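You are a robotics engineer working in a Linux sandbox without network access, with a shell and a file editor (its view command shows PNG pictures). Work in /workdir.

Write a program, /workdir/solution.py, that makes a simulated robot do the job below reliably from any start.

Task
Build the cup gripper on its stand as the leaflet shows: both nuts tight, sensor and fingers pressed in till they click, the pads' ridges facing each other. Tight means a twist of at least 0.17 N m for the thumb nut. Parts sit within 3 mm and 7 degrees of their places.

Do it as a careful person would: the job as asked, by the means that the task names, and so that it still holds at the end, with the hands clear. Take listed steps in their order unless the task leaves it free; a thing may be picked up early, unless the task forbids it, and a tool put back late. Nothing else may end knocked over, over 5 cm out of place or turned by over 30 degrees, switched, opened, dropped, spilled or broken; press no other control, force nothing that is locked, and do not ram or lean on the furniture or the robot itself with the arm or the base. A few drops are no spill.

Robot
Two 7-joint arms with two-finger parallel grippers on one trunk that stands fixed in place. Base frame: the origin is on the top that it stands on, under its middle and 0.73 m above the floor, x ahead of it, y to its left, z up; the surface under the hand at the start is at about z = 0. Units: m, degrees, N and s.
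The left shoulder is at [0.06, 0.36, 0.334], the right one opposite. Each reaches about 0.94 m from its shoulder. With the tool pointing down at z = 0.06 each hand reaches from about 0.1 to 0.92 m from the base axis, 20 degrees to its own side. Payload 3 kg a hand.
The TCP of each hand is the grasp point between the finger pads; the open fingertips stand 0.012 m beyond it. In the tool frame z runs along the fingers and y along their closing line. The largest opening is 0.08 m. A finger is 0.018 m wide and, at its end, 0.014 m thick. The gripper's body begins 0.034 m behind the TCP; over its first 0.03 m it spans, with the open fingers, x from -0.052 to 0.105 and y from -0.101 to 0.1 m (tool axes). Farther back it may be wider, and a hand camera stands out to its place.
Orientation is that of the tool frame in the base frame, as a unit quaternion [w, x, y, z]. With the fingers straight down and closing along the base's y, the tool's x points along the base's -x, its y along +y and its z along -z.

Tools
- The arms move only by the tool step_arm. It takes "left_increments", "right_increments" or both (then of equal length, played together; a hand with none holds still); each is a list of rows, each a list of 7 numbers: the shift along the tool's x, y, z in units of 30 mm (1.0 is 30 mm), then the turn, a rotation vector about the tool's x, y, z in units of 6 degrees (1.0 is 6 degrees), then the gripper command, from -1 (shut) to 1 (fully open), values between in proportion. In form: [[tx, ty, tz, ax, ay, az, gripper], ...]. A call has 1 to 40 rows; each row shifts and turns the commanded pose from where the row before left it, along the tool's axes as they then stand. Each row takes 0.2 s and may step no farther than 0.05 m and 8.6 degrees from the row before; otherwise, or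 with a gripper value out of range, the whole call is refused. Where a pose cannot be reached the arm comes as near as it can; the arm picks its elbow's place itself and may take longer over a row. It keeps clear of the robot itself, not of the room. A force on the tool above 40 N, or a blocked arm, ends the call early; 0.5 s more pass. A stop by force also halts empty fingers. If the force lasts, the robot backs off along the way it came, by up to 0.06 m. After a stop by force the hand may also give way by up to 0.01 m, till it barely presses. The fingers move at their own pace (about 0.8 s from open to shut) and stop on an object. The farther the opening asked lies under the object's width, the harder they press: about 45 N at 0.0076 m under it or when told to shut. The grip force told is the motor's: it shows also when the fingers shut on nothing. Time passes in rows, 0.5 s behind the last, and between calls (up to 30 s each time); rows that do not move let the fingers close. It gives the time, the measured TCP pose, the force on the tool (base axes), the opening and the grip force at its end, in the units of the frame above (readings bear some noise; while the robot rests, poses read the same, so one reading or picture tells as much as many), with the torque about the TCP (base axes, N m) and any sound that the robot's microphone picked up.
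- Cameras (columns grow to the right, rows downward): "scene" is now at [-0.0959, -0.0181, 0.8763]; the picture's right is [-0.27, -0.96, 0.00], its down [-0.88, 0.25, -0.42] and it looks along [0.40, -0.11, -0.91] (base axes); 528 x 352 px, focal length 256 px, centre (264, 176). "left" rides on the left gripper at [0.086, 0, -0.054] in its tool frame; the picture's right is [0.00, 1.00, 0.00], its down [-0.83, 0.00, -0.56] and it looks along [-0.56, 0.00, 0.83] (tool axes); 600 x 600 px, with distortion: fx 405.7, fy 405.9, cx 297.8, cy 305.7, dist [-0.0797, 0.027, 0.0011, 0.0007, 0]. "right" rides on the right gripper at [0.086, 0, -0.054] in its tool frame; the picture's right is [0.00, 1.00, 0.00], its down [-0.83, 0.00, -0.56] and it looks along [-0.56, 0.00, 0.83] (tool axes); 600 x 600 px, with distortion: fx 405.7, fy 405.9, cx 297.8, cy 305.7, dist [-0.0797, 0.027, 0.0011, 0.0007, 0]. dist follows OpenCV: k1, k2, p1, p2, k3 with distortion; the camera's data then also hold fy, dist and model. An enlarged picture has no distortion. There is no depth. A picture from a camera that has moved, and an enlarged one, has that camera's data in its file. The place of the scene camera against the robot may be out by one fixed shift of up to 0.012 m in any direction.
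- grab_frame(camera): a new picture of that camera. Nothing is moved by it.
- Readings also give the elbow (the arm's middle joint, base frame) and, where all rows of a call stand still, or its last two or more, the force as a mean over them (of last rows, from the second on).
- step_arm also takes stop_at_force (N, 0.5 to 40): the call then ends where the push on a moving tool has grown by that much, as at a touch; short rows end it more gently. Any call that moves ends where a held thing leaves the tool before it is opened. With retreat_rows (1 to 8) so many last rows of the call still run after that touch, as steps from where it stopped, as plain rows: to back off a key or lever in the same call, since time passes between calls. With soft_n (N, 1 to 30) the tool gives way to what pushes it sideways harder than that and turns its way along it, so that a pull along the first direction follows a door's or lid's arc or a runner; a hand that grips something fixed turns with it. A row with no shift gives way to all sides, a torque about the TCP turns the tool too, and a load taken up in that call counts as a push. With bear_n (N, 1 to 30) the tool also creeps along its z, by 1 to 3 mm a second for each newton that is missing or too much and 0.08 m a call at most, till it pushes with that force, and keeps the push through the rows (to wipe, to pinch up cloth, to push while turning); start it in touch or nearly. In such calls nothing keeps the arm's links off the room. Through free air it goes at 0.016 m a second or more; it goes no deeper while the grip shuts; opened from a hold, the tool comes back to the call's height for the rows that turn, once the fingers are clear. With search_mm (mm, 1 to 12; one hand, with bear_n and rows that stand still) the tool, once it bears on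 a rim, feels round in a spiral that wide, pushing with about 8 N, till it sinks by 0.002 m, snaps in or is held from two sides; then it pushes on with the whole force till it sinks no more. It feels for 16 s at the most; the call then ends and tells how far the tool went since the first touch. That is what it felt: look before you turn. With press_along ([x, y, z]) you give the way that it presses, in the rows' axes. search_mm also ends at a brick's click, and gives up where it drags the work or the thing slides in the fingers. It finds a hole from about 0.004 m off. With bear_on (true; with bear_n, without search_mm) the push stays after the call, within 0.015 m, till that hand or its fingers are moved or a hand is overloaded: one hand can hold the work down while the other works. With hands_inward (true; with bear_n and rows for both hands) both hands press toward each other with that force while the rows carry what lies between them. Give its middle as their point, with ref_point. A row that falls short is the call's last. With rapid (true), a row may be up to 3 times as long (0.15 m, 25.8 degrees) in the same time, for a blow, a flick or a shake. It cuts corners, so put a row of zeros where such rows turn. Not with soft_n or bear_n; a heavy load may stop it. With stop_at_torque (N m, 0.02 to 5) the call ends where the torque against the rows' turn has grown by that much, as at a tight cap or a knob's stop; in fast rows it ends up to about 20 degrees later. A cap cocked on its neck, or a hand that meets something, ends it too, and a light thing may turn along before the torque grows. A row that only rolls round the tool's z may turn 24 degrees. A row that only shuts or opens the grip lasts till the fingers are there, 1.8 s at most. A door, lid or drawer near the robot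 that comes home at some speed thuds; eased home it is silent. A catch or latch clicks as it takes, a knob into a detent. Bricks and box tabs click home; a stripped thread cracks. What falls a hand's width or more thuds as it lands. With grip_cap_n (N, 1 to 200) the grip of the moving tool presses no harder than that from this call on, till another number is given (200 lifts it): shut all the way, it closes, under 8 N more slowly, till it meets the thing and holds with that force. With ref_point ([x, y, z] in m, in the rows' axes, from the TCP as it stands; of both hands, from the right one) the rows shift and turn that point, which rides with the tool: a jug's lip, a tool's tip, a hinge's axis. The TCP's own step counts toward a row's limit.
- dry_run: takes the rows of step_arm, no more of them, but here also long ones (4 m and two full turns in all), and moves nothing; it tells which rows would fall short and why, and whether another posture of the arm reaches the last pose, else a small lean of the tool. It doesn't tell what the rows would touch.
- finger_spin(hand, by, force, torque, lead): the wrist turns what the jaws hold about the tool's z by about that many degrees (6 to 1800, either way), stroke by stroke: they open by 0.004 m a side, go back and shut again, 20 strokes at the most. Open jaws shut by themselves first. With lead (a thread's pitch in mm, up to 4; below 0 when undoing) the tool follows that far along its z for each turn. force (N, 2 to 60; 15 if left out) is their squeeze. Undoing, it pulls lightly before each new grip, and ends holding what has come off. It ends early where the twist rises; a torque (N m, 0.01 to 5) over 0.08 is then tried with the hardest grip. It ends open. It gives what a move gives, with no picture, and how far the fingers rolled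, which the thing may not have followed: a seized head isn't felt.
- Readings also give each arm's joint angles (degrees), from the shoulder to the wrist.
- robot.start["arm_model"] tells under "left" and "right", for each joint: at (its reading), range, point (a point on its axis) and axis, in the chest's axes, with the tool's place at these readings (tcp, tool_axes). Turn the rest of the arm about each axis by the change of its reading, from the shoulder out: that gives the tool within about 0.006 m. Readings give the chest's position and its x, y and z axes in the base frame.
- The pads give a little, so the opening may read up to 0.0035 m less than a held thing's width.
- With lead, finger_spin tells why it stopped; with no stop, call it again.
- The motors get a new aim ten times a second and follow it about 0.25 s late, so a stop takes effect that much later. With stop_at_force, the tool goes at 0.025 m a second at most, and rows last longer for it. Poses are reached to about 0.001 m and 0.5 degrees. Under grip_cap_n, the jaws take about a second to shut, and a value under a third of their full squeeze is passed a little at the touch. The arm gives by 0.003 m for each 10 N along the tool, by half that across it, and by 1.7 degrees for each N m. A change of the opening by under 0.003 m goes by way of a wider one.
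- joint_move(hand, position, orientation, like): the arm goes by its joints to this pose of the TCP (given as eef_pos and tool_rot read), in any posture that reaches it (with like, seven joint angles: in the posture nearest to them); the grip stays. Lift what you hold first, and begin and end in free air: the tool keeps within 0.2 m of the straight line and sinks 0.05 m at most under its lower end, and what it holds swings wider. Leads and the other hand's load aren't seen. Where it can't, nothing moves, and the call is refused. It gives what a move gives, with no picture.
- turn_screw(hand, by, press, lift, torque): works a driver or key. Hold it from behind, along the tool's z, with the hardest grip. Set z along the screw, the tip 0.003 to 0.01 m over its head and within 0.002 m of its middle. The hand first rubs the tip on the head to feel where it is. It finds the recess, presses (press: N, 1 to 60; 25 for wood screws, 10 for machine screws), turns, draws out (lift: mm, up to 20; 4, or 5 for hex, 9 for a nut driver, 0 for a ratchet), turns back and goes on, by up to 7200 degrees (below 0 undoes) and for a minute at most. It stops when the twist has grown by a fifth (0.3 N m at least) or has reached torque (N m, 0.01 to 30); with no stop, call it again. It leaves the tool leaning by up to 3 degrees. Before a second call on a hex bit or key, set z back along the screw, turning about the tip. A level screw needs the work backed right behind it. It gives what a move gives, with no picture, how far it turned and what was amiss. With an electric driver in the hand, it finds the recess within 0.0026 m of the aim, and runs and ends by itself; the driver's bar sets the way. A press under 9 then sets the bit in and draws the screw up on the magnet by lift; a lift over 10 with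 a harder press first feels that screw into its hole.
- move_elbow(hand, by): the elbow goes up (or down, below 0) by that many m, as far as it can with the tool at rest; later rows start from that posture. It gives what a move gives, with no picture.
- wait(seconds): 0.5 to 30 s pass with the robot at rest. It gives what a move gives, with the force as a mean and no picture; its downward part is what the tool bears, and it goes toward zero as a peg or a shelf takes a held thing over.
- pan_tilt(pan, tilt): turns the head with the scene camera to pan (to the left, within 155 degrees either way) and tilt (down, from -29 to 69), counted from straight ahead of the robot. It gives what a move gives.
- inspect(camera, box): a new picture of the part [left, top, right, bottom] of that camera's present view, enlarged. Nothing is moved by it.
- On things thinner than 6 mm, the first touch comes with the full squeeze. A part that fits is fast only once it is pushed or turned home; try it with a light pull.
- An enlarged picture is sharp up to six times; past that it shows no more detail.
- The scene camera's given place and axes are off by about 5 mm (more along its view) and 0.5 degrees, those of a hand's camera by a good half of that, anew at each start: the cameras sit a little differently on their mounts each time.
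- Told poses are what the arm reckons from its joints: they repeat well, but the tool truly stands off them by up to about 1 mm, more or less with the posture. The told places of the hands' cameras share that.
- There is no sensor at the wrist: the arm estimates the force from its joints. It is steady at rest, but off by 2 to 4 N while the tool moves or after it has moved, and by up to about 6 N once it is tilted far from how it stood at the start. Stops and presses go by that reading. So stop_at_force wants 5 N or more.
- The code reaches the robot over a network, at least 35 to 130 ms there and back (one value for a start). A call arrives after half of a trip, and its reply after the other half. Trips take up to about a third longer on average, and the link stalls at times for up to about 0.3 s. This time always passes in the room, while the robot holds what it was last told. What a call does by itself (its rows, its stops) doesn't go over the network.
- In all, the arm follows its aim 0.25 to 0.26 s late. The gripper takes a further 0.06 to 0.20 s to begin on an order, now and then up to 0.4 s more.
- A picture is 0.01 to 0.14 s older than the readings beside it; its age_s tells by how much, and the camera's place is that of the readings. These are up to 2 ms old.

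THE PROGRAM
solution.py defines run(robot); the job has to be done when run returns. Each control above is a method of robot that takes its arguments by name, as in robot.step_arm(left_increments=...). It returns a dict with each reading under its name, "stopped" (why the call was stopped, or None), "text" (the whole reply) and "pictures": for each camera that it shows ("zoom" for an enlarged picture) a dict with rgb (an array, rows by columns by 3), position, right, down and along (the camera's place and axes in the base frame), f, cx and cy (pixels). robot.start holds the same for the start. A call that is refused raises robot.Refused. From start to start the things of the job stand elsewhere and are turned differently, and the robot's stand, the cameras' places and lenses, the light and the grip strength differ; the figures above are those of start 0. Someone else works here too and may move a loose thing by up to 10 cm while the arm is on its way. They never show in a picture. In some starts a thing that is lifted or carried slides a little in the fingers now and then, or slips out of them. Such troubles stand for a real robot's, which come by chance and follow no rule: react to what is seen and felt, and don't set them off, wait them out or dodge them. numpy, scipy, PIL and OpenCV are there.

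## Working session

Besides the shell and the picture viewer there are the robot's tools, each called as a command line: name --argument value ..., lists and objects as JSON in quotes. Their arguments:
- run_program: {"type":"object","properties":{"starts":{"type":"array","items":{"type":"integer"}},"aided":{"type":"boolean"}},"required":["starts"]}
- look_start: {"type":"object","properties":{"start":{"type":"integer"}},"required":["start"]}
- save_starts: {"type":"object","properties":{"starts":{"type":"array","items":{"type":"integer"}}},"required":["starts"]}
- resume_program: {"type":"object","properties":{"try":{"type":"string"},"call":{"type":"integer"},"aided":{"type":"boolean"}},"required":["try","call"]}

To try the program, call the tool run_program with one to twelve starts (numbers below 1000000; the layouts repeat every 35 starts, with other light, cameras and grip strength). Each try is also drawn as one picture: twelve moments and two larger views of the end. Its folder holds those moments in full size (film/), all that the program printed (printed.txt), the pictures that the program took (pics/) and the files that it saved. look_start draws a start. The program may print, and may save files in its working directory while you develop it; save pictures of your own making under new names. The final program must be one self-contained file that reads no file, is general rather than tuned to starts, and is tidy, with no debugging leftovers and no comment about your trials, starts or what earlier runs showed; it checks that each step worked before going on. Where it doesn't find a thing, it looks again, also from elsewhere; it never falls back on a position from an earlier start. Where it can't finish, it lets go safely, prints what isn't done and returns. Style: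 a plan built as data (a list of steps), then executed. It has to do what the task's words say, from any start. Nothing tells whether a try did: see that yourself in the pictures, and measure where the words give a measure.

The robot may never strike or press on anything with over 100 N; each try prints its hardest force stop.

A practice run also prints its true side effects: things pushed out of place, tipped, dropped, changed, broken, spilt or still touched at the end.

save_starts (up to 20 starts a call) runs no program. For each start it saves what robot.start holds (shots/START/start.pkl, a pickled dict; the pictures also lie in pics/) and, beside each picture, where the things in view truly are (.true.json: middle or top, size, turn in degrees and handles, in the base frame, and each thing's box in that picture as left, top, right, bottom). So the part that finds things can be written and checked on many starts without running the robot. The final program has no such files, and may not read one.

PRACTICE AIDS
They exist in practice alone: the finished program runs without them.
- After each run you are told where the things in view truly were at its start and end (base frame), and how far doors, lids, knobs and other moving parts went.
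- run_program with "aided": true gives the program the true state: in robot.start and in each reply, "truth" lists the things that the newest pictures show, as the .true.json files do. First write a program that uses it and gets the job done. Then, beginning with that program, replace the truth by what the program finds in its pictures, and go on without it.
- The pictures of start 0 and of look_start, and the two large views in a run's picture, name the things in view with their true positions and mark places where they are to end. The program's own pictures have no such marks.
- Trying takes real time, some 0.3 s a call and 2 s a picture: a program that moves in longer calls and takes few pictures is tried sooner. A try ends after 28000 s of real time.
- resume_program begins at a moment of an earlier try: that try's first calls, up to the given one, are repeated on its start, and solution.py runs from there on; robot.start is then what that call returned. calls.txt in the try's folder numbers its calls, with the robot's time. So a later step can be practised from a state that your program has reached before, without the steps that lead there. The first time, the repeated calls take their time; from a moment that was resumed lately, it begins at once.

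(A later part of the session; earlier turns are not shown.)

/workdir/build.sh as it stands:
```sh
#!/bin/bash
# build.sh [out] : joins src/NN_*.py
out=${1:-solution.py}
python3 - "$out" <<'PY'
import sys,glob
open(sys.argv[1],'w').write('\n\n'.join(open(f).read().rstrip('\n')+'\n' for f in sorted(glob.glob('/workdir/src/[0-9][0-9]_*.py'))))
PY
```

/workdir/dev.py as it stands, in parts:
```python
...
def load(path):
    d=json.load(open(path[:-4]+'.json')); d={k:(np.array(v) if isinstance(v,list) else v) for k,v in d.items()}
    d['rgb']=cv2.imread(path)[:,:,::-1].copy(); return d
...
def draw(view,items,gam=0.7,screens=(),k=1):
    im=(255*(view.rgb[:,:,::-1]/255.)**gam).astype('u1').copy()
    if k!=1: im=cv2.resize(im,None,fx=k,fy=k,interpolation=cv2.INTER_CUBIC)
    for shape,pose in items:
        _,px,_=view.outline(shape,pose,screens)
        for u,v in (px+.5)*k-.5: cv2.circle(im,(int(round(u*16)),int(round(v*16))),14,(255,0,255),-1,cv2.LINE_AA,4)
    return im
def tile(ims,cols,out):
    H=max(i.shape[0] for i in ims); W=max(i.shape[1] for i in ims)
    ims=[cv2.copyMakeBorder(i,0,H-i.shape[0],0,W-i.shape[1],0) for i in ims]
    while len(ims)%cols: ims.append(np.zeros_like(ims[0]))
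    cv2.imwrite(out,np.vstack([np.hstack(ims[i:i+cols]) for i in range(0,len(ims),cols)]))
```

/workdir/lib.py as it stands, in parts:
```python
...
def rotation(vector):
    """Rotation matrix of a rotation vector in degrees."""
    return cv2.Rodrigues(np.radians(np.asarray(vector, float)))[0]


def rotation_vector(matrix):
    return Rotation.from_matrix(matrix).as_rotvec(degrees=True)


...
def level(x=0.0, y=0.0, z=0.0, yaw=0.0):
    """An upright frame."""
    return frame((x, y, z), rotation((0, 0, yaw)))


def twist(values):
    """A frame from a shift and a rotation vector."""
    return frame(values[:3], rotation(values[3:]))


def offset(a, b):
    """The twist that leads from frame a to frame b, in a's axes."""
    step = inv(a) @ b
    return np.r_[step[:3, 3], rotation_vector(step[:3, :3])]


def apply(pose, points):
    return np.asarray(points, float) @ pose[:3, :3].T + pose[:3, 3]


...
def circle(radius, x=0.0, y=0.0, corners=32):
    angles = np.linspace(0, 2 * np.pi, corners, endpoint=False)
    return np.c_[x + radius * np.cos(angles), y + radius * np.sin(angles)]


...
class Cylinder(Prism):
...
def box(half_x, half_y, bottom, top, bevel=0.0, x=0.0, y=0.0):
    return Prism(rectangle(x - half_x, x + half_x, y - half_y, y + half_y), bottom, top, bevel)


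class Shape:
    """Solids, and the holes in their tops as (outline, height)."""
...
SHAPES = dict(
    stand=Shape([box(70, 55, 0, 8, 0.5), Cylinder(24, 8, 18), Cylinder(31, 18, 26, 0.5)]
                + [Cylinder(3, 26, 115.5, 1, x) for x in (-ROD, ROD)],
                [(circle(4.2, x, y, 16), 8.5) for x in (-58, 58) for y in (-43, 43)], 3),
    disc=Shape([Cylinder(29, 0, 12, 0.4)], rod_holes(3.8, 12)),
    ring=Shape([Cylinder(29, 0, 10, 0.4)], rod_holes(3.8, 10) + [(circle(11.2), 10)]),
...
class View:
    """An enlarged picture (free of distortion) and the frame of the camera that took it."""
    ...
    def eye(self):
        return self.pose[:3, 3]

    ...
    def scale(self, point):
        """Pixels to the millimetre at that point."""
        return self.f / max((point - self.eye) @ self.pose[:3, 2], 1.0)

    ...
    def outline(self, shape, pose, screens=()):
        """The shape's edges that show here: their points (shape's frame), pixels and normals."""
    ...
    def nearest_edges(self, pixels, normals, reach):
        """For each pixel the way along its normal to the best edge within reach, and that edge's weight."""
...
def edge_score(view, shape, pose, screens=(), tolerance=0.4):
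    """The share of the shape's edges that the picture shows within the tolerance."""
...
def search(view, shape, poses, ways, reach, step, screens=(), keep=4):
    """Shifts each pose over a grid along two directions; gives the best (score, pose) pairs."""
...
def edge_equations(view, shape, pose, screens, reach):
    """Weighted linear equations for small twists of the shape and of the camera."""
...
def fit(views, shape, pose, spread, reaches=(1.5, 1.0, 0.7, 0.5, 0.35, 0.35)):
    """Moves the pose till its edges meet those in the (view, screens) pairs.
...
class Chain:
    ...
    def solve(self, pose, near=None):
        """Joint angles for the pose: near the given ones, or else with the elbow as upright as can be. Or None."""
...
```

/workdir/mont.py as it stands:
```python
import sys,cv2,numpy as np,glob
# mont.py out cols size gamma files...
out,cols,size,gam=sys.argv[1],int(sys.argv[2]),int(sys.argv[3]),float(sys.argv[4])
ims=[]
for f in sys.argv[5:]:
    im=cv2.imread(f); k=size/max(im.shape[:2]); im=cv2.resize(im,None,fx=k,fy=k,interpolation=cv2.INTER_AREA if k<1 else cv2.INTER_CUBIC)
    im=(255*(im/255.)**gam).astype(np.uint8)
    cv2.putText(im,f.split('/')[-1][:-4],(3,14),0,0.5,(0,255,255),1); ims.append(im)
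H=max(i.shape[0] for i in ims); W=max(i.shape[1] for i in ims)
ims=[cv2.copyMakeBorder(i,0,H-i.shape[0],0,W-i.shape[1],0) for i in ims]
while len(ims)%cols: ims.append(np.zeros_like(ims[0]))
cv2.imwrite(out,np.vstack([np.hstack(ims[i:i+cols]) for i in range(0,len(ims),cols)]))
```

run_program --starts '[0,35,70]'

```text
start 0: the program ran to its end; ended at 154 s after 125 calls; force stops 0; side effects: none; picture: runs/011_start0/film.png
truly, at the start (base frame, m): adapter disc middle [0.175, 0.194, 0.006], turned 123.0 degrees; light ring middle [0.119, -0.137, 0.005], turned -163.0 degrees; motor block middle [0.263, 0.143, 0.024], turned -89.0 degrees; rail housing middle [0.371, 0.05, 0.009], turned -68.0 degrees; cover plate middle [0.368, 0.192, 0.005], turned -87.0 degrees; toothed slide middle [0.348, -0.486, 0.011], turned 99.0 degrees; end stop middle [0.454, 0.116, 0.011], turned -168.0 degrees; toothed slide middle [0.254, -0.212, 0.011], turned -82.0 degrees; end stop middle [0.495, 0.157, 0.011], turned -41.0 degrees; cup pad middle [0.317, -0.329, 0.017], turned 147.0 degrees; thumb nut middle [0.451, -0.126, 0.008], turned 8.0 degrees; gripper finger middle [0.426, -0.29, 0.048], turned -80.0 degrees; thumb nut middle [0.488, -0.027, 0.008], turned -160.0 degrees; gripper finger middle [0.448, -0.412, 0.048], turned -80.0 degrees; leaflet middle [0.662, -0.052, 0.133], turned -95.0 degrees; parts holder middle [0.437, -0.351, 0.012], turned -80.0 degrees
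truly, at the end (base frame, m): rail housing middle [0.371, 0.05, 0.009], turned -68.0 degrees; end stop middle [0.454, 0.116, 0.011], turned -168.0 degrees; end stop middle [0.495, 0.157, 0.011], turned -41.0 degrees; thumb nut middle [0.451, -0.126, 0.008], turned 8.0 degrees; thumb nut middle [0.488, -0.027, 0.008], turned -160.0 degrees
True
True
['stopped', 'text', 'time', 'left_eef_pos', 'left_tool_rot', 'left_contact_force', 'left_ft_torque', 'left_width', 'left_gripper_force', 'left_joint angles', 'left_elbow', 'right_eef_pos', 'right_tool_rot', 'right_contact_force', 'right_ft_torque', 'right_width', 'right_gripper_force', 'right_joint angles', 'right_elbow', 'chest position', 'chest axes', 'head pan, tilt', 'pictures']
time: 154.4
left_eef_pos: [0.2699, 0.7237, 0.38]
left_tool_rot: [0.001, -0.499, 0.866, 0.001]
left_contact_force: [-1.1, 1.2, 1.4]
left_ft_torque: [-0.3, 0.01, 0.15]
left_width: 0.08
left_gripper_force: 0.0
left_joint angles: [-59.7, -24.4, -0.3, 136.7, -0.1, 67.5, 0.1]
left_elbow: [0.0319, 0.3119, 0.6561]
right_eef_pos: [0.2695, -0.7234, 0.3804]
right_tool_rot: [0.0, 0.501, 0.866, 0.001]
right_contact_force: [0.0, 0.6, -0.3]
right_ft_torque: [-0.02, -0.08, 0.13]
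right_width: 0.08
right_gripper_force: 0.0
right_joint angles: [-59.2, -24.3, -0.7, 136.5, -0.2, 67.9, 0.3]
right_elbow: [0.031, -0.3131, 0.6562]
chest position: [0.0001, -0.0, 0.334]
chest axes: [[1.0, -0.0001, 0.0], [0.0001, 1.0, 0.0], [0.0, 0.0, 1.0]]
head pan, tilt: [-0.1, -28.7]

start 35: the program ran to its end; ended at 154 s after 125 calls; force stops 0; side effects: none; picture: runs/011_start35/film.png
truly, at the start (base frame, m): adapter disc middle [0.175, 0.194, 0.006], turned 123.0 degrees; light ring middle [0.119, -0.137, 0.005], turned -163.0 degrees; motor block middle [0.263, 0.143, 0.024], turned -89.0 degrees; rail housing middle [0.371, 0.05, 0.009], turned -68.0 degrees; cover plate middle [0.368, 0.192, 0.005], turned -87.0 degrees; toothed slide middle [0.348, -0.486, 0.011], turned 99.0 degrees; end stop middle [0.454, 0.116, 0.011], turned -168.0 degrees; toothed slide middle [0.254, -0.212, 0.011], turned -82.0 degrees; end stop middle [0.495, 0.157, 0.011], turned -41.0 degrees; cup pad middle [0.317, -0.329, 0.017], turned 147.0 degrees; thumb nut middle [0.451, -0.126, 0.008], turned 8.0 degrees; gripper finger middle [0.426, -0.29, 0.048], turned -80.0 degrees; thumb nut middle [0.488, -0.027, 0.008], turned -160.0 degrees; gripper finger middle [0.448, -0.412, 0.048], turned -80.0 degrees; leaflet middle [0.662, -0.052, 0.133], turned -95.0 degrees; parts holder middle [0.437, -0.351, 0.012], turned -80.0 degrees
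truly, at the end (base frame, m): rail housing middle [0.371, 0.05, 0.009], turned -68.0 degrees; end stop middle [0.454, 0.116, 0.011], turned -168.0 degrees; end stop middle [0.495, 0.157, 0.011], turned -41.0 degrees; thumb nut middle [0.451, -0.126, 0.008], turned 8.0 degrees; gripper finger middle [0.426, -0.29, 0.048], turned -80.0 degrees; thumb nut middle [0.488, -0.027, 0.008], turned -160.0 degrees
True
True
['stopped', 'text', 'time', 'left_eef_pos', 'left_tool_rot', 'left_contact_force', 'left_ft_torque', 'left_width', 'left_gripper_force', 'left_joint angles', 'left_elbow', 'right_eef_pos', 'right_tool_rot', 'right_contact_force', 'right_ft_torque', 'right_width', 'right_gripper_force', 'right_joint angles', 'right_elbow', 'chest position', 'chest axes', 'head pan, tilt', 'pictures']
time: 154.5
left_eef_pos: [0.2698, 0.7237, 0.3801]
left_tool_rot: [0.0, -0.501, 0.866, -0.001]
left_contact_force: [0.1, -2.0, -0.9]
left_ft_torque: [0.17, -0.09, 0.01]
left_width: 0.08
left_gripper_force: 0.0
left_joint angles: [-59.5, -24.3, -0.4, 136.5, -0.1, 67.9, 0.2]
left_elbow: [0.032, 0.313, 0.6561]
right_eef_pos: [0.2693, -0.7241, 0.3804]
right_tool_rot: [0.001, 0.499, 0.866, 0.001]
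right_contact_force: [0.6, 0.5, -1.6]
right_ft_torque: [0.01, 0.25, 0.01]
right_width: 0.08
right_gripper_force: 0.1
right_joint angles: [-59.4, -24.3, -0.7, 136.5, -0.1, 67.8, -0.1]
right_elbow: [0.031, -0.3129, 0.6559]
chest position: [0.0001, 0.0, 0.334]
chest axes: [[1.0, -0.0001, 0.0], [0.0001, 1.0, 0.0], [0.0, 0.0, 1.0]]
head pan, tilt: [0.0, -28.6]

start 70: the program ran to its end; ended at 160 s after 125 calls; force stops 0; side effects: none; picture: runs/011_start70/film.png
truly, at the start (base frame, m): adapter disc middle [0.175, 0.194, 0.006], turned 123.0 degrees; light ring middle [0.119, -0.137, 0.005], turned -163.0 degrees; motor block middle [0.263, 0.143, 0.024], turned -89.0 degrees; rail housing middle [0.371, 0.05, 0.009], turned -68.0 degrees; cover plate middle [0.368, 0.192, 0.005], turned -87.0 degrees; toothed slide middle [0.348, -0.486, 0.011], turned 99.0 degrees; end stop middle [0.454, 0.116, 0.011], turned -168.0 degrees; toothed slide middle [0.254, -0.212, 0.011], turned -82.0 degrees; end stop middle [0.495, 0.157, 0.011], turned -41.0 degrees; cup pad middle [0.317, -0.329, 0.017], turned 147.0 degrees; thumb nut middle [0.451, -0.126, 0.008], turned 8.0 degrees; gripper finger middle [0.426, -0.29, 0.048], turned -80.0 degrees; thumb nut middle [0.488, -0.027, 0.008], turned -160.0 degrees; gripper finger middle [0.448, -0.412, 0.048], turned -80.0 degrees; leaflet middle [0.662, -0.052, 0.133], turned -95.0 degrees; parts holder middle [0.437, -0.351, 0.012], turned -80.0 degrees
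truly, at the end (base frame, m): rail housing middle [0.371, 0.05, 0.009], turned -68.0 degrees; end stop middle [0.495, 0.157, 0.011], turned -41.0 degrees; thumb nut middle [0.451, -0.126, 0.008], turned 8.0 degrees; thumb nut middle [0.488, -0.027, 0.008], turned -160.0 degrees
True
True
['stopped', 'text', 'time', 'left_eef_pos', 'left_tool_rot', 'left_contact_force', 'left_ft_torque', 'left_width', 'left_gripper_force', 'left_joint angles', 'left_elbow', 'right_eef_pos', 'right_tool_rot', 'right_contact_force', 'right_ft_torque', 'right_width', 'right_gripper_force', 'right_joint angles', 'right_elbow', 'chest position', 'chest axes', 'head pan, tilt', 'pictures']
time: 160.3
left_eef_pos: [0.2698, 0.7237, 0.38]
left_tool_rot: [0.001, -0.499, 0.866, -0.001]
left_contact_force: [0.4, -1.3, 0.1]
left_ft_torque: [0.23, -0.02, 0.07]
left_width: 0.0801
left_gripper_force: 0.1
left_joint angles: [-59.0, -24.3, -0.9, 136.5, -0.3, 67.7, 0.2]
left_elbow: [0.031, 0.3139, 0.656]
right_eef_pos: [0.2693, -0.724, 0.3802]
right_tool_rot: [0.001, 0.501, 0.866, 0.002]
right_contact_force: [0.5, -1.6, 0.3]
right_ft_torque: [0.25, 0.1, -0.01]
right_width: 0.0801
right_gripper_force: 0.1
right_joint angles: [-59.8, -24.3, -0.3, 136.5, 0.1, 67.8, 0.0]
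right_elbow: [0.032, -0.3128, 0.6561]
chest position: [-0.0, 0.0003, 0.334]
chest axes: [[1.0, -0.0001, 0.0], [0.0001, 1.0, 0.0], [0.0, 0.0, 1.0]]
head pan, tilt: [0.0, -28.6]
```

```bash
cd /workdir && cat runs/011_start0/pics/$(ls runs/011_start0/pics | grep zoom.json | head -1); echo; cat > t_cal.py <<'E'
from dev import *
from lib import *
import pickle,sys
for s in (0,35):
    out,mounts,_=pickle.load(open('runs/011_start%d/cal.pkl'%s,'rb'))
    for n,yaw,tilt,z,p,tool,told,j,aim in out:
        m=inv(tool)@told
        print(n[0],yaw,tilt,z,'tool',offset(mounts[n],m),'base',told[:3,3]-(tool@mounts[n])[:3,3],'aim',offset(aim,tool))
E
python3 t_cal.py
```

```text
{"position": [0.3616, -0.013, 0.3147], "right": [1.0, 0.0003, 0.0024], "down": [-0.001, -0.8278, 0.561], "along": [0.0021, -0.5611, -0.8278], "f": 1130.8, "cx": 301.1, "cy": 491.9, "age_s": 0.02}
l 0 0 260 tool [ 1.48 -0.85 -0.31 -0.    0.01  0.06] base [ 1.48  0.88 -0.22] aim [-0.1   0.1   0.1  -0.08  0.08  0.  ]
l 0 0 190 tool [ 1.38 -0.77 -0.25  0.02  0.02  0.05] base [ 1.38  0.78 -0.22] aim [ 0.   -0.1  -0.2  -0.08  0.08  0.  ]
l 0 0 140 tool [ 1.38 -0.68 -0.2   0.02  0.    0.05] base [ 1.38  0.68 -0.22] aim [ 0.1  -0.   -0.1  -0.08  0.08  0.  ]
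l 0 0 140 tool [ 1.58 -0.49 -0.3   0.    0.01  0.06] base [ 1.58  0.58 -0.02] aim [-0.3  -0.1   0.2  -0.08  0.08  0.  ]
l 45 0 190 tool [ 0.53 -0.48 -0.2  -0.1  -0.03 -0.02] base [ 0.01  0.74 -0.11] aim [-0.55  0.35  0.4  -0.15 -0.06  0.03]
l 90 0 190 tool [-0.2  -0.29  0.08 -0.03  0.   -0.  ] base [-0.19 -0.2  -0.23] aim [ 0.1  -0.2   0.    0.   -0.11  0.  ]
l 135 0 190 tool [-0.23 -0.72  0.12 -0.03 -0.11 -0.05] base [-0.21 -0.54 -0.51] aim [ 0.44  0.35  0.2  -0.17 -0.19  0.08]
l 180 0 190 tool [-0.22 -1.26 -0.59  0.   -0.08  0.03] base [ 0.22 -1.38 -0.22] aim [ 0.    0.    0.   -0.08  0.08  0.  ]
l -45 0 190 tool [ 1.43 -1.19 -0.71  0.01  0.02  0.07] base [ 1.99 -0.03 -0.08] aim [-0.06  0.42  0.4   0.02  0.26  0.08]
l -90 0 190 tool [ 0.83 -1.46 -0.54 -0.03  0.03  0.01] base [ 1.51 -0.83 -0.37] aim [ 0.1   0.2   0.1  -0.    0.11  0.11]
l 0 25 190 tool [ 1.1  -0.83 -0.29  0.01  0.06  0.07] base [1.1  0.87 0.15] aim [ 0.17  0.   -0.36  0.18 -0.01 -0.04]
l 90 25 190 tool [ 0.   -0.26 -0.42 -0.06 -0.05 -0.03] base [-0.32  0.    0.38] aim [-0.08 -0.5   0.18 -0.   -0.04  0.  ]
l 0 -10 190 tool [ 1.16 -0.9   0.02 -0.02  0.05  0.09] base [ 1.16  0.63 -0.64] aim [ 0.12 -0.4   0.08 -0.17  0.1  -0.07]
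l 0 0 190 tool [ 1.04 -0.51 -0.41  0.04 -0.    0.07] base [1.04 0.66 0.06] aim [ 0.1   0.5   0.1  -0.16  0.16 -0.32]
r 0 0 260 tool [ 0.35  0.22 -0.06  0.09  0.03 -0.04] base [-0.35  0.15  0.17] aim [ 0.   -0.6   0.5  -0.   -0.16 -0.08]
r 0 0 190 tool [0.39 0.19 0.19 0.01 0.04 0.09] base [-0.39  0.27 -0.05] aim [ 0.5   0.3   0.4   0.08 -0.08 -0.16]
r 0 0 140 tool [0.09 0.14 0.28 0.01 0.05 0.08] base [-0.09  0.27 -0.15] aim [ 0.    0.8   0.3   0.08 -0.08 -0.16]
r 0 0 140 tool [ 0.29  0.11  0.5  -0.    0.05  0.07] base [-0.29  0.37 -0.35] aim [-0.2  -0.1   0.2   0.08 -0.08 -0.16]
r 45 0 190 tool [-0.2  -0.09 -0.04 -0.02  0.13 -0.06] base [ 0.07 -0.21 -0.01] aim [-0.34  0.14  0.1   0.04 -0.11 -0.03]
r 90 0 190 tool [-0.07  0.08  0.42 -0.02  0.02 -0.06] base [ 0.3  -0.07 -0.3 ] aim [-0.1  -0.1  -0.2  -0.   -0.11 -0.  ]
r 135 0 190 tool [ 0.25  0.7   0.47 -0.08  0.1   0.06] base [ 0.78 -0.42 -0.  ] aim [ 0.44 -0.35 -0.2   0.26  0.02 -0.23]
r 180 0 190 tool [ 0.26  0.41  0.58 -0.07  0.07 -0.07] base [ 0.26 -0.67 -0.25] aim [-0.2  -0.1   0.   -0.24 -0.08 -0.  ]
r -45 0 190 tool [ 0.54  0.04  0.21 -0.01  0.02 -0.02] base [-0.49 -0.27 -0.15] aim [ 0.15 -0.07  0.2   0.06 -0.15  0.18]
r -90 0 190 tool [ 0.35  0.47  0.2   0.05  0.03 -0.09] base [-0.5  -0.35  0.1 ] aim [ 0.1   0.1   0.2  -0.   -0.11  0.11]
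r 0 25 190 tool [ 0.52 -0.27 -0.1   0.09 -0.05 -0.01] base [-0.52 -0.28  0.05] aim [-0.63 -0.1  -0.07  0.22 -0.25  0.13]
r 90 25 190 tool [-0.03 -0.22  0.33 -0.12 -0.01 -0.01] base [-0.17 -0.03 -0.36] aim [-0.16  0.4  -0.85 -0.11  0.07 -0.02]
r 0 -10 190 tool [ 0.5  -0.08  0.14  0.03  0.02 -0.07] base [-0.5   0.04 -0.16] aim [-0.51 -0.1  -0.01  0.01 -0.22  0.08]
r 0 0 190 tool [ 0.28  0.02  0.41 -0.08  0.06 -0.02] base [-0.28  0.25 -0.33] aim [-0.   -0.6   0.1   0.   -0.16  0.16]
l 0 0 260 tool [-1.03  0.36  0.36 -0.01  0.1   0.02] base [-1.03 -0.5  -0.1 ] aim [-0.4  -0.1  -0.1   0.    0.   -0.16]
l 0 0 190 tool [-0.83  0.33  0.59 -0.    0.09  0.03] base [-0.83 -0.6  -0.3 ] aim [ 0.1  -0.   -0.1   0.    0.   -0.16]
l 0 0 140 tool [-1.23  0.33  0.58  0.01  0.1   0.03] base [-1.23 -0.6  -0.3 ] aim [ 0.2  -0.1  -0.2   0.    0.   -0.16]
l 0 0 140 tool [-1.33  0.24  0.53 -0.    0.1   0.02] base [-1.33 -0.5  -0.3 ] aim [-0.3  -0.1   0.    0.    0.   -0.16]
l 45 0 190 tool [-0.89 -0.39  0.43 -0.06  0.14  0.04] base [-0.7  -0.57 -0.57] aim [-0.2  -0.14 -0.5   0.06 -0.15  0.28]
l 90 0 190 tool [-0.2   0.05  0.3  -0.03  0.01 -0.07] base [ 0.21 -0.2  -0.23] aim [-0.1  -0.4  -0.1   0.   -0.11 -0.11]
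l 135 0 190 tool [ 0.22  0.36  0.26  0.12 -0.05 -0.04] base [ 0.15  0.47 -0.01] aim [ 0.15 -0.21 -0.3  -0.02 -0.26 -0.03]
l 180 0 190 tool [ 0.13  0.93  0.75  0.05  0.08 -0.13] base [-0.12  1.2  -0.1 ] aim [-0.6  -0.7   0.4   0.16 -0.    0.16]
l -45 0 190 tool [-0.98  1.03  1.09  0.11  0.09 -0.15] base [-1.73 -0.34 -0.33] aim [-0.06  0.14 -0.4   0.06  0.15 -0.03]
l -90 0 190 tool [-0.69  1.16  1.12  0.07  0.03  0.02] base [-1.59  0.69 -0.27] aim [-0.1   0.1   0.5  -0.11  0.11 -0.11]
l 0 25 190 tool [-1.07  0.16  0.59  0.09  0.13  0.  ] base [-1.08 -0.26 -0.55] aim [ 0.19 -0.4   0.31  0.18 -0.01 -0.04]
l 90 25 190 tool [-0.34 -0.32  0.5  -0.01 -0.05  0.  ] base [-0.24 -0.34 -0.54] aim [-0.59 -0.3  -0.16 -0.06  0.18 -0.25]
l 0 -10 190 tool [-1.21  0.32  0.28  0.05  0.01 -0.01] base [-1.21 -0.43  0.02] aim [-0.61  0.6   0.01 -0.17  0.26 -0.07]
l 0 0 190 tool [-1.07  0.36  0.39  0.06  0.06 -0.11] base [-1.07 -0.52 -0.12] aim [ 0.5  -0.1   0.1  -0.08  0.08 -0.08]
r 0 0 260 tool [-0.15  0.01  0.08  0.08 -0.12 -0.1 ] base [ 0.15  0.05 -0.06] aim [ 0.   -0.1   0.3  -0.16 -0.16 -0.  ]
r 0 0 190 tool [-0.22 -0.18  0.22  0.03 -0.04 -0.07] base [ 0.22 -0.02 -0.28] aim [ 0.2  -0.1   0.1  -0.08 -0.08 -0.  ]
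r 0 0 140 tool [-0.22 -0.12  0.49  0.05 -0.05 -0.06] base [ 0.22  0.18 -0.48] aim [ 0.1   0.4  -0.2  -0.08 -0.08 -0.  ]
r 0 0 140 tool [-0.32 -0.23  0.3   0.03 -0.06 -0.03] base [ 0.32 -0.02 -0.38] aim [-0.5   0.9   0.2  -0.08 -0.08 -0.  ]
r 45 0 190 tool [-0.03 -0.22  0.51  0.04 -0.06 -0.08] base [ 0.09  0.06 -0.54] aim [-0.34  0.   -0.1   0.04 -0.11 -0.28]
r 90 0 190 tool [-0.25 -0.11  0.17  0.02 -0.01  0.02] base [ 0.   -0.25 -0.2 ] aim [ 0.2   0.2   0.3   0.23 -0.   -0.11]
r 135 0 190 tool [ 0.13 -0.4   0.41 -0.02  0.06 -0.03] base [ 0.02  0.16 -0.56] aim [-0.06 -0.14  0.1   0.04  0.11  0.18]
r 180 0 190 tool [-0.02 -0.34  0.1   0.06  0.04 -0.  ] base [-0.02  0.22 -0.28] aim [ 0.4  -0.3   0.2   0.08 -0.08  0.16]
r -45 0 190 tool [-0.58 -0.42  0.4   0.13 -0.03 -0.14] base [ 0.49  0.32 -0.57] aim [-0.06 -0.28  0.1  -0.26 -0.02  0.18]
r -90 0 190 tool [-0.45 -0.01  0.03  0.23  0.03 -0.09] base [-0.01  0.45 -0.03] aim [ 0.2   0.3  -0.4  -0.23 -0.11  0.11]
r 0 25 190 tool [-0.41 -0.39  0.38  0.   -0.08 -0.11] base [ 0.41 -0.32 -0.44] aim [ 0.08 -0.5  -0.18  0.12  0.16  0.19]
r 90 25 190 tool [-0.25 -0.19 -0.12  0.03 -0.03  0.02] base [-0.21 -0.25  0.09] aim [-0.13  0.2   0.05  0.16 -0.18 -0.2 ]
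r 0 -10 190 tool [-0.22 -0.    0.37  0.04 -0.07 -0.08] base [ 0.22  0.25 -0.27] aim [-0.36 -0.1   0.27  0.18  0.1   0.23]
r 0 0 190 tool [-0.28 -0.31  0.27  0.06  0.01 -0.06] base [ 0.28 -0.1  -0.4 ] aim [-0.2  -0.2  -0.2   0.16  0.    0.08]
```

```bash
cd /workdir && sed -i 's/stand=Shape(\[box(70, 55, 0, 8, 0.5), Cylinder(24, 8, 18), Cylinder(31, 18, 26, 0.5)\]/stand=Shape([box(70, 55, 0, 8, 0.5), Cylinder(24, 8, 18), Cylinder(31, 18, 28, 0.5)]/; s/Cylinder(3, 26, 115.5, 1, x)/Cylinder(3, 28, 115.5, 1, x)/' src/20_parts.py && ./build.sh lib.py && cat > t_cal2.py <<'E'
from dev import *
from lib import *
import pickle,sys
out,mounts,_=pickle.load(open('runs/011_start0/cal.pkl','rb'))
S=SHAPES['stand'];ims=[]
for i in (1,3,5,10,17,26):
    n,yaw,tilt,z,p,tool,told,j,aim=out[i]
    v=View(p,told)
    c=search(v,S,[level(360.6,-148.9,0,90+a) for a in (-1,0,1)],np.eye(3)[:2],8,1)
    P=fit([(v,())],S,c[0][1],(9,9,5,1,1,9),(3,2,1.5,1,.7,.5,.35,.35))
    print(P[:3,3],rotation_vector(P[:3,:3]@rotation((0,0,-90))),edge_score(v,S,P))
    ims.append(draw(v,[(S,P)],.6))
tile(ims,3,'v/a.png')
E
python3 t_cal2.py
```

```text
[ 357.74 -150.9    -0.98] [0.15 0.25 0.13] 0.7976819027879376
[ 358.11 -151.18   -0.79] [0.04 0.24 0.11] 0.7485657183239599
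[ 361.7  -153.24   -0.77] [-0.23 -0.16  0.11] 0.8475484738742498
[ 357.91 -150.45   -0.65] [0.11 0.19 0.23] 0.9119876820083581
[ 360.32 -147.53    0.82] [-0.31  0.1  -0.08] 0.6845432423117692
[ 359.9  -148.14    0.84] [-0.17  0.14 -0.04] 0.7084198635157865
```

View /workdir/v/a.png

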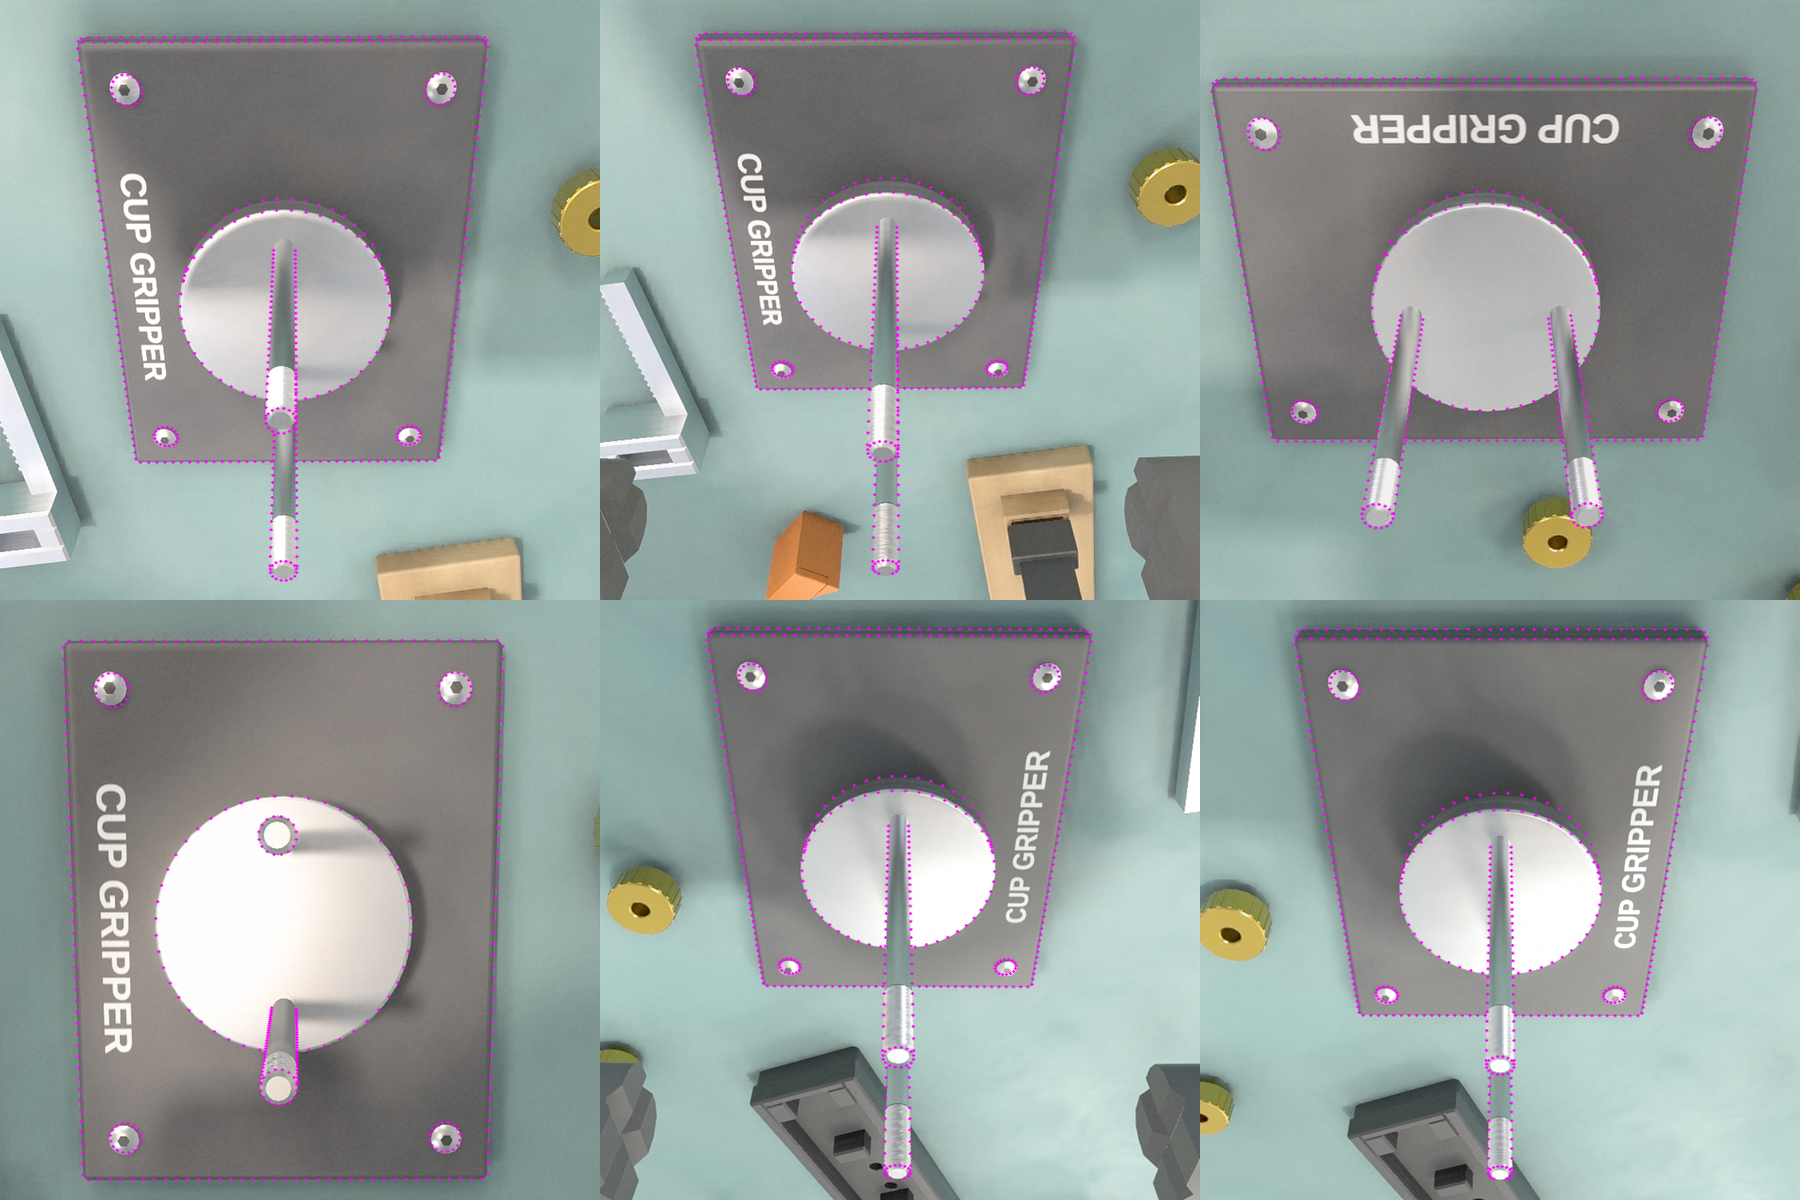

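```bash
cd /workdir && cat >> dev.py <<'E'
def refine(build,theta,views,poses,spread,iters=(0.7,0.5,0.35,0.3,0.3),tprior=1.0,screens=None):
    """build(**theta)->Shape; one free pose per view (with prior `spread` round the given)"""
    import lib
    from numpy.linalg import inv
    names=list(theta); th=np.array([theta[k] for k in names],float); th0=th.copy(); p0=list(poses); poses=list(poses); n=len(names)
    for reach in iters:
        S=build(**dict(zip(names,th))); alts=[]
        for k in range(n):
            alts.append([(e,build(**dict(zip(names,th+e*np.eye(n)[k])))) for e in (1e-4,-1e-4)])
        H=np.eye(n+6*len(views))*1e-9; g=np.zeros(len(H)); H[:n,:n]+=np.eye(n)/tprior**2; g[:n]+=(th0-th)/tprior**2
        for i,(v,P) in enumerate(zip(views,poses)):
            sc=screens[i] if screens else ()
            pts,px,nr=v.outline(S,P,sc); A,_,b=lib.edge_equations(v,S,P,sc,reach)
            if not len(b): continue
            r=max(1.5,reach*v.scale(lib.apply(P,S.middle))); way,w=v.nearest_edges(px,nr,r); w=np.sqrt(w/(1+(2.5*way/r)**2))*2/r
            J=np.zeros((len(b),n))
            for k in range(n):
                for e,S2 in alts[k]:
                    px2=v.outline(S2,P,sc)[1]
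                    if len(px2)==len(px) and abs(px2-px).max()<.05: J[:,k]=np.sum((px2-px)*nr,1)/e*w; break
            idx=np.r_[np.arange(n),n+6*i+np.arange(6)]; M=.3*np.c_[J,A]
            H[np.ix_(idx,idx)]+=M.T@M; g[idx]+=M.T@(.3*b)
            k=1/np.maximum(spread,1e-4)**2; H[idx[n:],idx[n:]]+=k; g[idx[n:]]+=k*lib.offset(P,p0[i])
        d=np.linalg.solve(H,g); th+=d[:n]; poses=[P@lib.twist(d[n+6*i:n+6*i+6]) for i,P in enumerate(poses)]
    sd=np.sqrt(np.diag(inv(H))[:n])
    print(' '.join('%s=%.2f(%.2f)'%x for x in zip(names,th,sd)))
    return dict(zip(names,th)),poses
E
cat > t_cal3.py <<'E'
from dev import *
from lib import *
import pickle,sys
from scipy.optimize import least_squares
def build(hx=70,hy=55,t=8,bv=.5,r=31,z0=18,z1=28,pb=.5,rr=3,tip=115.5,tb=1,rod=20,sx=58,sy=43,sr=4.2,sz=8.5):
    return Shape([box(hx,hy,0,t,bv),Cylinder(24,t,z0),Cylinder(r,z0,z1,pb)]+[Cylinder(rr,z1,tip,tb,x) for x in(-rod,rod)],[(circle(sr,x,y,16),sz) for x in(-sx,sx) for y in(-sy,sy)],3)
S=build(); res={}
V=[];PP=[];meta=[]
for s in (0,35,70):
    out,mounts,_=pickle.load(open('runs/011_start%d/cal.pkl'%s,'rb'))
    for n,yaw,tilt,z,p,tool,told,j,aim in out:
        v=View(p,told)
        c=search(v,S,[level(360.6,-148.9,0,90+a) for a in (-1,0,1)],np.eye(3)[:2],8,1)
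        P=fit([(v,())],S,c[0][1],(9,9,5,1,1,9),(3,2,1.5,1,.7,.5,.35,.35))
        V.append(v);PP.append(P);meta.append((s,n,yaw,tilt,z,tool,told,aim,mounts[n],j)); v.cache={}
th,_=refine(build,dict(hy=55,t=8,bv=.5,r=31,z0=18,z1=28,pb=.5,rr=3,tip=115.5,tb=1,rod=20,sx=58,sy=43,sr=4.2,sz=8.5),V[::3],PP[::3],np.array((9,9,9,2,2,2.)))
S=build(**th)
for i,v in enumerate(V):
    PP[i]=fit([(v,())],S,PP[i],(9,9,5,1,1,9),(.7,.5,.35,.35,.35)); v.cache={}
pickle.dump((meta,PP),open('v/cal_fit.pkl','wb'))
E
time python3 t_cal3.py
cat > t_cal4.py <<'E'
from dev import *
from lib import *
import pickle
from scipy.optimize import least_squares
meta,PP=pickle.load(open('v/cal_fit.pkl','rb'))
for s in (0,35,70):
  for n in ('left','right'):
    D=[(m,inv(m[6])@P) for m,P in zip(meta,PP) if m[:2]==(s,n)]
    for name,base in (('told',lambda m:m[6]),('tcp',lambda m:m[5]@m[8]),('aim',lambda m:m[7]@m[8])):
        def r(x):
            St=level(360.6+x[6],-148.9+x[7],x[8],90+x[9])@level(z=100)
            return np.array([offset(St,base(m)@twist(x[:6])@C@level(z=100)) for m,C in D])
        x=least_squares(lambda x:np.r_[(r(x)*(1,1,1,2,2,2)).ravel(),x[:3]*.02],np.zeros(10)).x
        print(s,n,name,x,'rms',np.sqrt((r(x)**2).mean(0)))
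        if s==0 and name!='aim': print(r(x)[:,:3].T)
E
python3 t_cal4.py
```

```text
hy=54.96(0.02) t=7.61(0.71) bv=0.89(0.71) r=31.23(0.03) z0=19.38(0.24) z1=27.71(0.71) pb=0.79(0.71) rr=2.81(0.02) tip=114.81(0.72) tb=1.69(0.72) rod=20.12(0.03) sx=58.36(0.04) sy=43.27(0.03) sr=4.18(0.02) sz=8.53(0.18)
0 left told [ 2.18 -1.   -1.05 -0.18  0.14  0.25  0.23 -1.09  0.64 -0.01] rms [0.2  0.17 0.27 0.04 0.04 0.02]
[[-0.22 -0.16  0.26 -0.15  0.19 -0.16 -0.05  0.47  0.16 -0.1   0.   -0.19  0.08 -0.13]
 [ 0.01  0.09 -0.02 -0.13  0.23 -0.06  0.27 -0.14 -0.36  0.25 -0.1  -0.08 -0.05  0.08]
 [-0.34 -0.24  0.09  0.21  0.33 -0.07 -0.08 -0.45  0.48 -0.16  0.27  0.28 -0.24 -0.09]]
0 left tcp [ 2.46 -2.14 -1.23 -0.18  0.18  0.21 -0.67 -0.71  0.36  0.07] rms [0.24 0.19 0.24 0.05 0.07 0.04]
[[-0.45 -0.33  0.2  -0.07  0.31  0.06 -0.15  0.45  0.27  0.05 -0.13 -0.01  0.06 -0.25]
 [ 0.19  0.21  0.08  0.13 -0.09 -0.03  0.45 -0.17 -0.23 -0.24 -0.08  0.03 -0.06 -0.2 ]
 [-0.31 -0.19  0.14  0.04  0.05 -0.11  0.18 -0.43  0.39 -0.04  0.4   0.17 -0.03 -0.26]]
0 left aim [ 2.61 -1.99 -1.45 -0.13  0.17  0.35 -0.78 -0.64  0.64 -0.07] rms [0.36 0.32 0.33 0.11 0.1  0.08]
0 right told [ 0.22 -2.24 -1.02 -0.2  -0.07 -0.12 -0.37 -0.8   1.6  -0.01] rms [0.31 0.13 0.31 0.07 0.06 0.02]
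[[ 0.03  0.69 -0.18  0.01 -0.23 -0.06  0.04 -0.17 -0.51 -0.04 -0.05 -0.02 -0.19  0.67]
 [-0.13  0.12  0.   -0.07  0.05 -0.01  0.19  0.03 -0.37 -0.02  0.11 -0.07  0.14  0.03]
 [-0.28 -0.56  0.03  0.14  0.13  0.    0.45 -0.11  0.46 -0.06  0.26  0.23 -0.11 -0.58]]
0 right tcp [ 0.53 -2.35 -0.02 -0.2  -0.03 -0.13 -0.42 -0.45  0.81 -0.01] rms [0.29 0.22 0.31 0.07 0.1  0.06]
[[ 0.31  0.54 -0.32 -0.25 -0.06  0.03  0.03 -0.12 -0.55 -0.37  0.19  0.13  0.1   0.32]
 [-0.17  0.01  0.18 -0.08 -0.18 -0.18  0.64  0.03 -0.35  0.02  0.12  0.05 -0.05 -0.04]
 [-0.36 -0.6   0.09  0.38 -0.02  0.16  0.2  -0.1   0.48 -0.17  0.01  0.35  0.11 -0.52]]
0 right aim [ 1.1  -2.23 -0.41 -0.3  -0.22  0.09 -0.45 -0.6   1.42 -0.31] rms [0.44 0.3  0.33 0.11 0.11 0.12]
35 left told [ 1.76 -5.04  0.18 -0.21 -0.4  -0.01 -1.21 -0.82  1.14  0.03] rms [0.73 0.18 0.28 0.08 0.18 0.04]
35 left tcp [ 1.21 -4.77  1.14 -0.18 -0.32 -0.04 -0.64 -1.    0.74  0.04] rms [0.74 0.21 0.33 0.07 0.2  0.06]
35 left aim [ 0.68 -4.9   1.56 -0.17 -0.24 -0.17 -0.93 -1.06  0.26  0.12] rms [0.71 0.28 0.31 0.11 0.24 0.12]
35 right told [-0.89 -1.32 -6.13 -0.34 -0.19 -0.03 -0.33 -1.33  1.04 -0.09] rms [0.26 0.15 0.21 0.06 0.04 0.03]
35 right tcp [-0.99 -1.79 -5.62 -0.28 -0.22 -0.09 -0.61 -1.46  0.68 -0.09] rms [0.28 0.17 0.3  0.06 0.05 0.04]
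35 right aim [-0.97 -1.89 -5.46 -0.31 -0.24 -0.11 -0.56 -1.49  0.58 -0.06] rms [0.32 0.38 0.32 0.13 0.13 0.15]
70 left told [-0.87 -0.49 -2.2  -0.2  -0.07  0.26  0.94 -1.66  1.    0.1 ] rms [0.19 0.16 0.2  0.08 0.1  0.03]
70 left tcp [-0.38 -1.34 -2.44 -0.16  0.04  0.36 -0.02 -0.92  0.95  0.03] rms [0.26 0.19 0.21 0.06 0.06 0.04]
70 left aim [-0.15 -1.7  -1.93 -0.17  0.    0.53 -0.01 -0.93  0.3  -0.16] rms [0.32 0.3  0.36 0.11 0.1  0.07]
70 right told [ 1.56 -0.26  0.23  0.03 -0.02  0.17 -0.43 -1.21  1.   -0.08] rms [0.3  0.16 0.32 0.11 0.09 0.04]
70 right tcp [ 2.1  -0.38  0.79  0.17 -0.02  0.24 -0.53 -0.72  0.49 -0.22] rms [0.36 0.14 0.33 0.06 0.09 0.07]
70 right aim [ 2.35 -0.59  1.3   0.22 -0.14  0.19 -0.58 -0.76 -0.05 -0.2 ] rms [0.41 0.29 0.39 0.11 0.14 0.12]
real	0m19.283s
user	0m17.956s
sys	0m1.590s
```

```bash
cd /workdir && ls runs/007_start0/pics | grep png | sed -n 18,60p | tr '\n' ' '; python3 mont.py v/a.png 4 450 0.55 $(ls runs/007_start0/pics/0{5[5-9],6[0-9],7[0-3]}_*.png 2>/dev/null)
```

```text
047_zoom.png 048_zoom.png 049_zoom.png 055_zoom.png 057_zoom.png 062_zoom.png 064_zoom.png 066_zoom.png 068_zoom.png 071_zoom.png 073_zoom.png 
```

View /workdir/v/a.png

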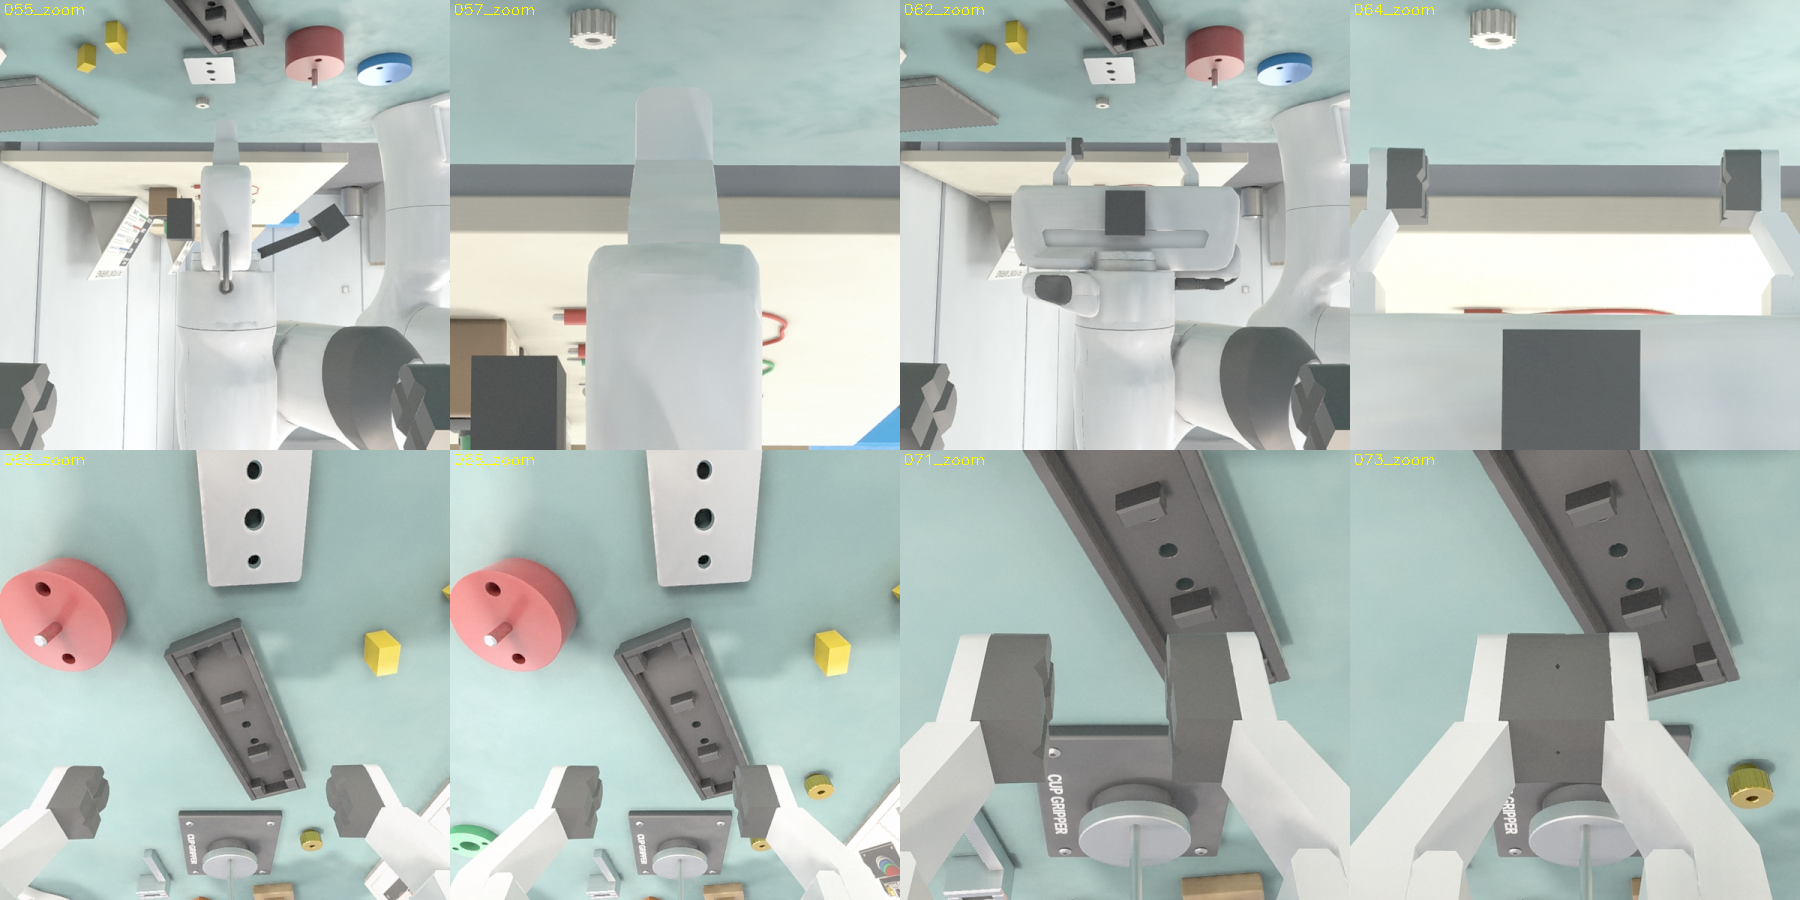

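```bash
cd /workdir && sed -n 1,30p runs/011_start0/calls.txt | cut -c1-160
```

```text
1 0.8 s step_arm
2 1.5 s step_arm
3 5.2 s joint_move
4 7.4 s joint_move
5 9.5 s pan_tilt
6 13.7 s joint_move
7 15.2 s wait
8 15.2 s inspect
9 16.2 s step_arm
10 17.8 s wait
11 17.8 s inspect
12 18.8 s step_arm
13 20.3 s wait
14 20.4 s inspect
15 21.1 s step_arm
16 22.7 s wait
17 22.7 s inspect
18 23.9 s step_arm
19 25.0 s step_arm
20 26.6 s wait
21 26.6 s inspect
22 27.8 s step_arm
23 29.2 s step_arm
24 30.8 s wait
25 30.8 s inspect
26 32.0 s step_arm
27 33.3 s step_arm
28 34.9 s wait
29 34.9 s inspect
30 36.3 s step_arm
```

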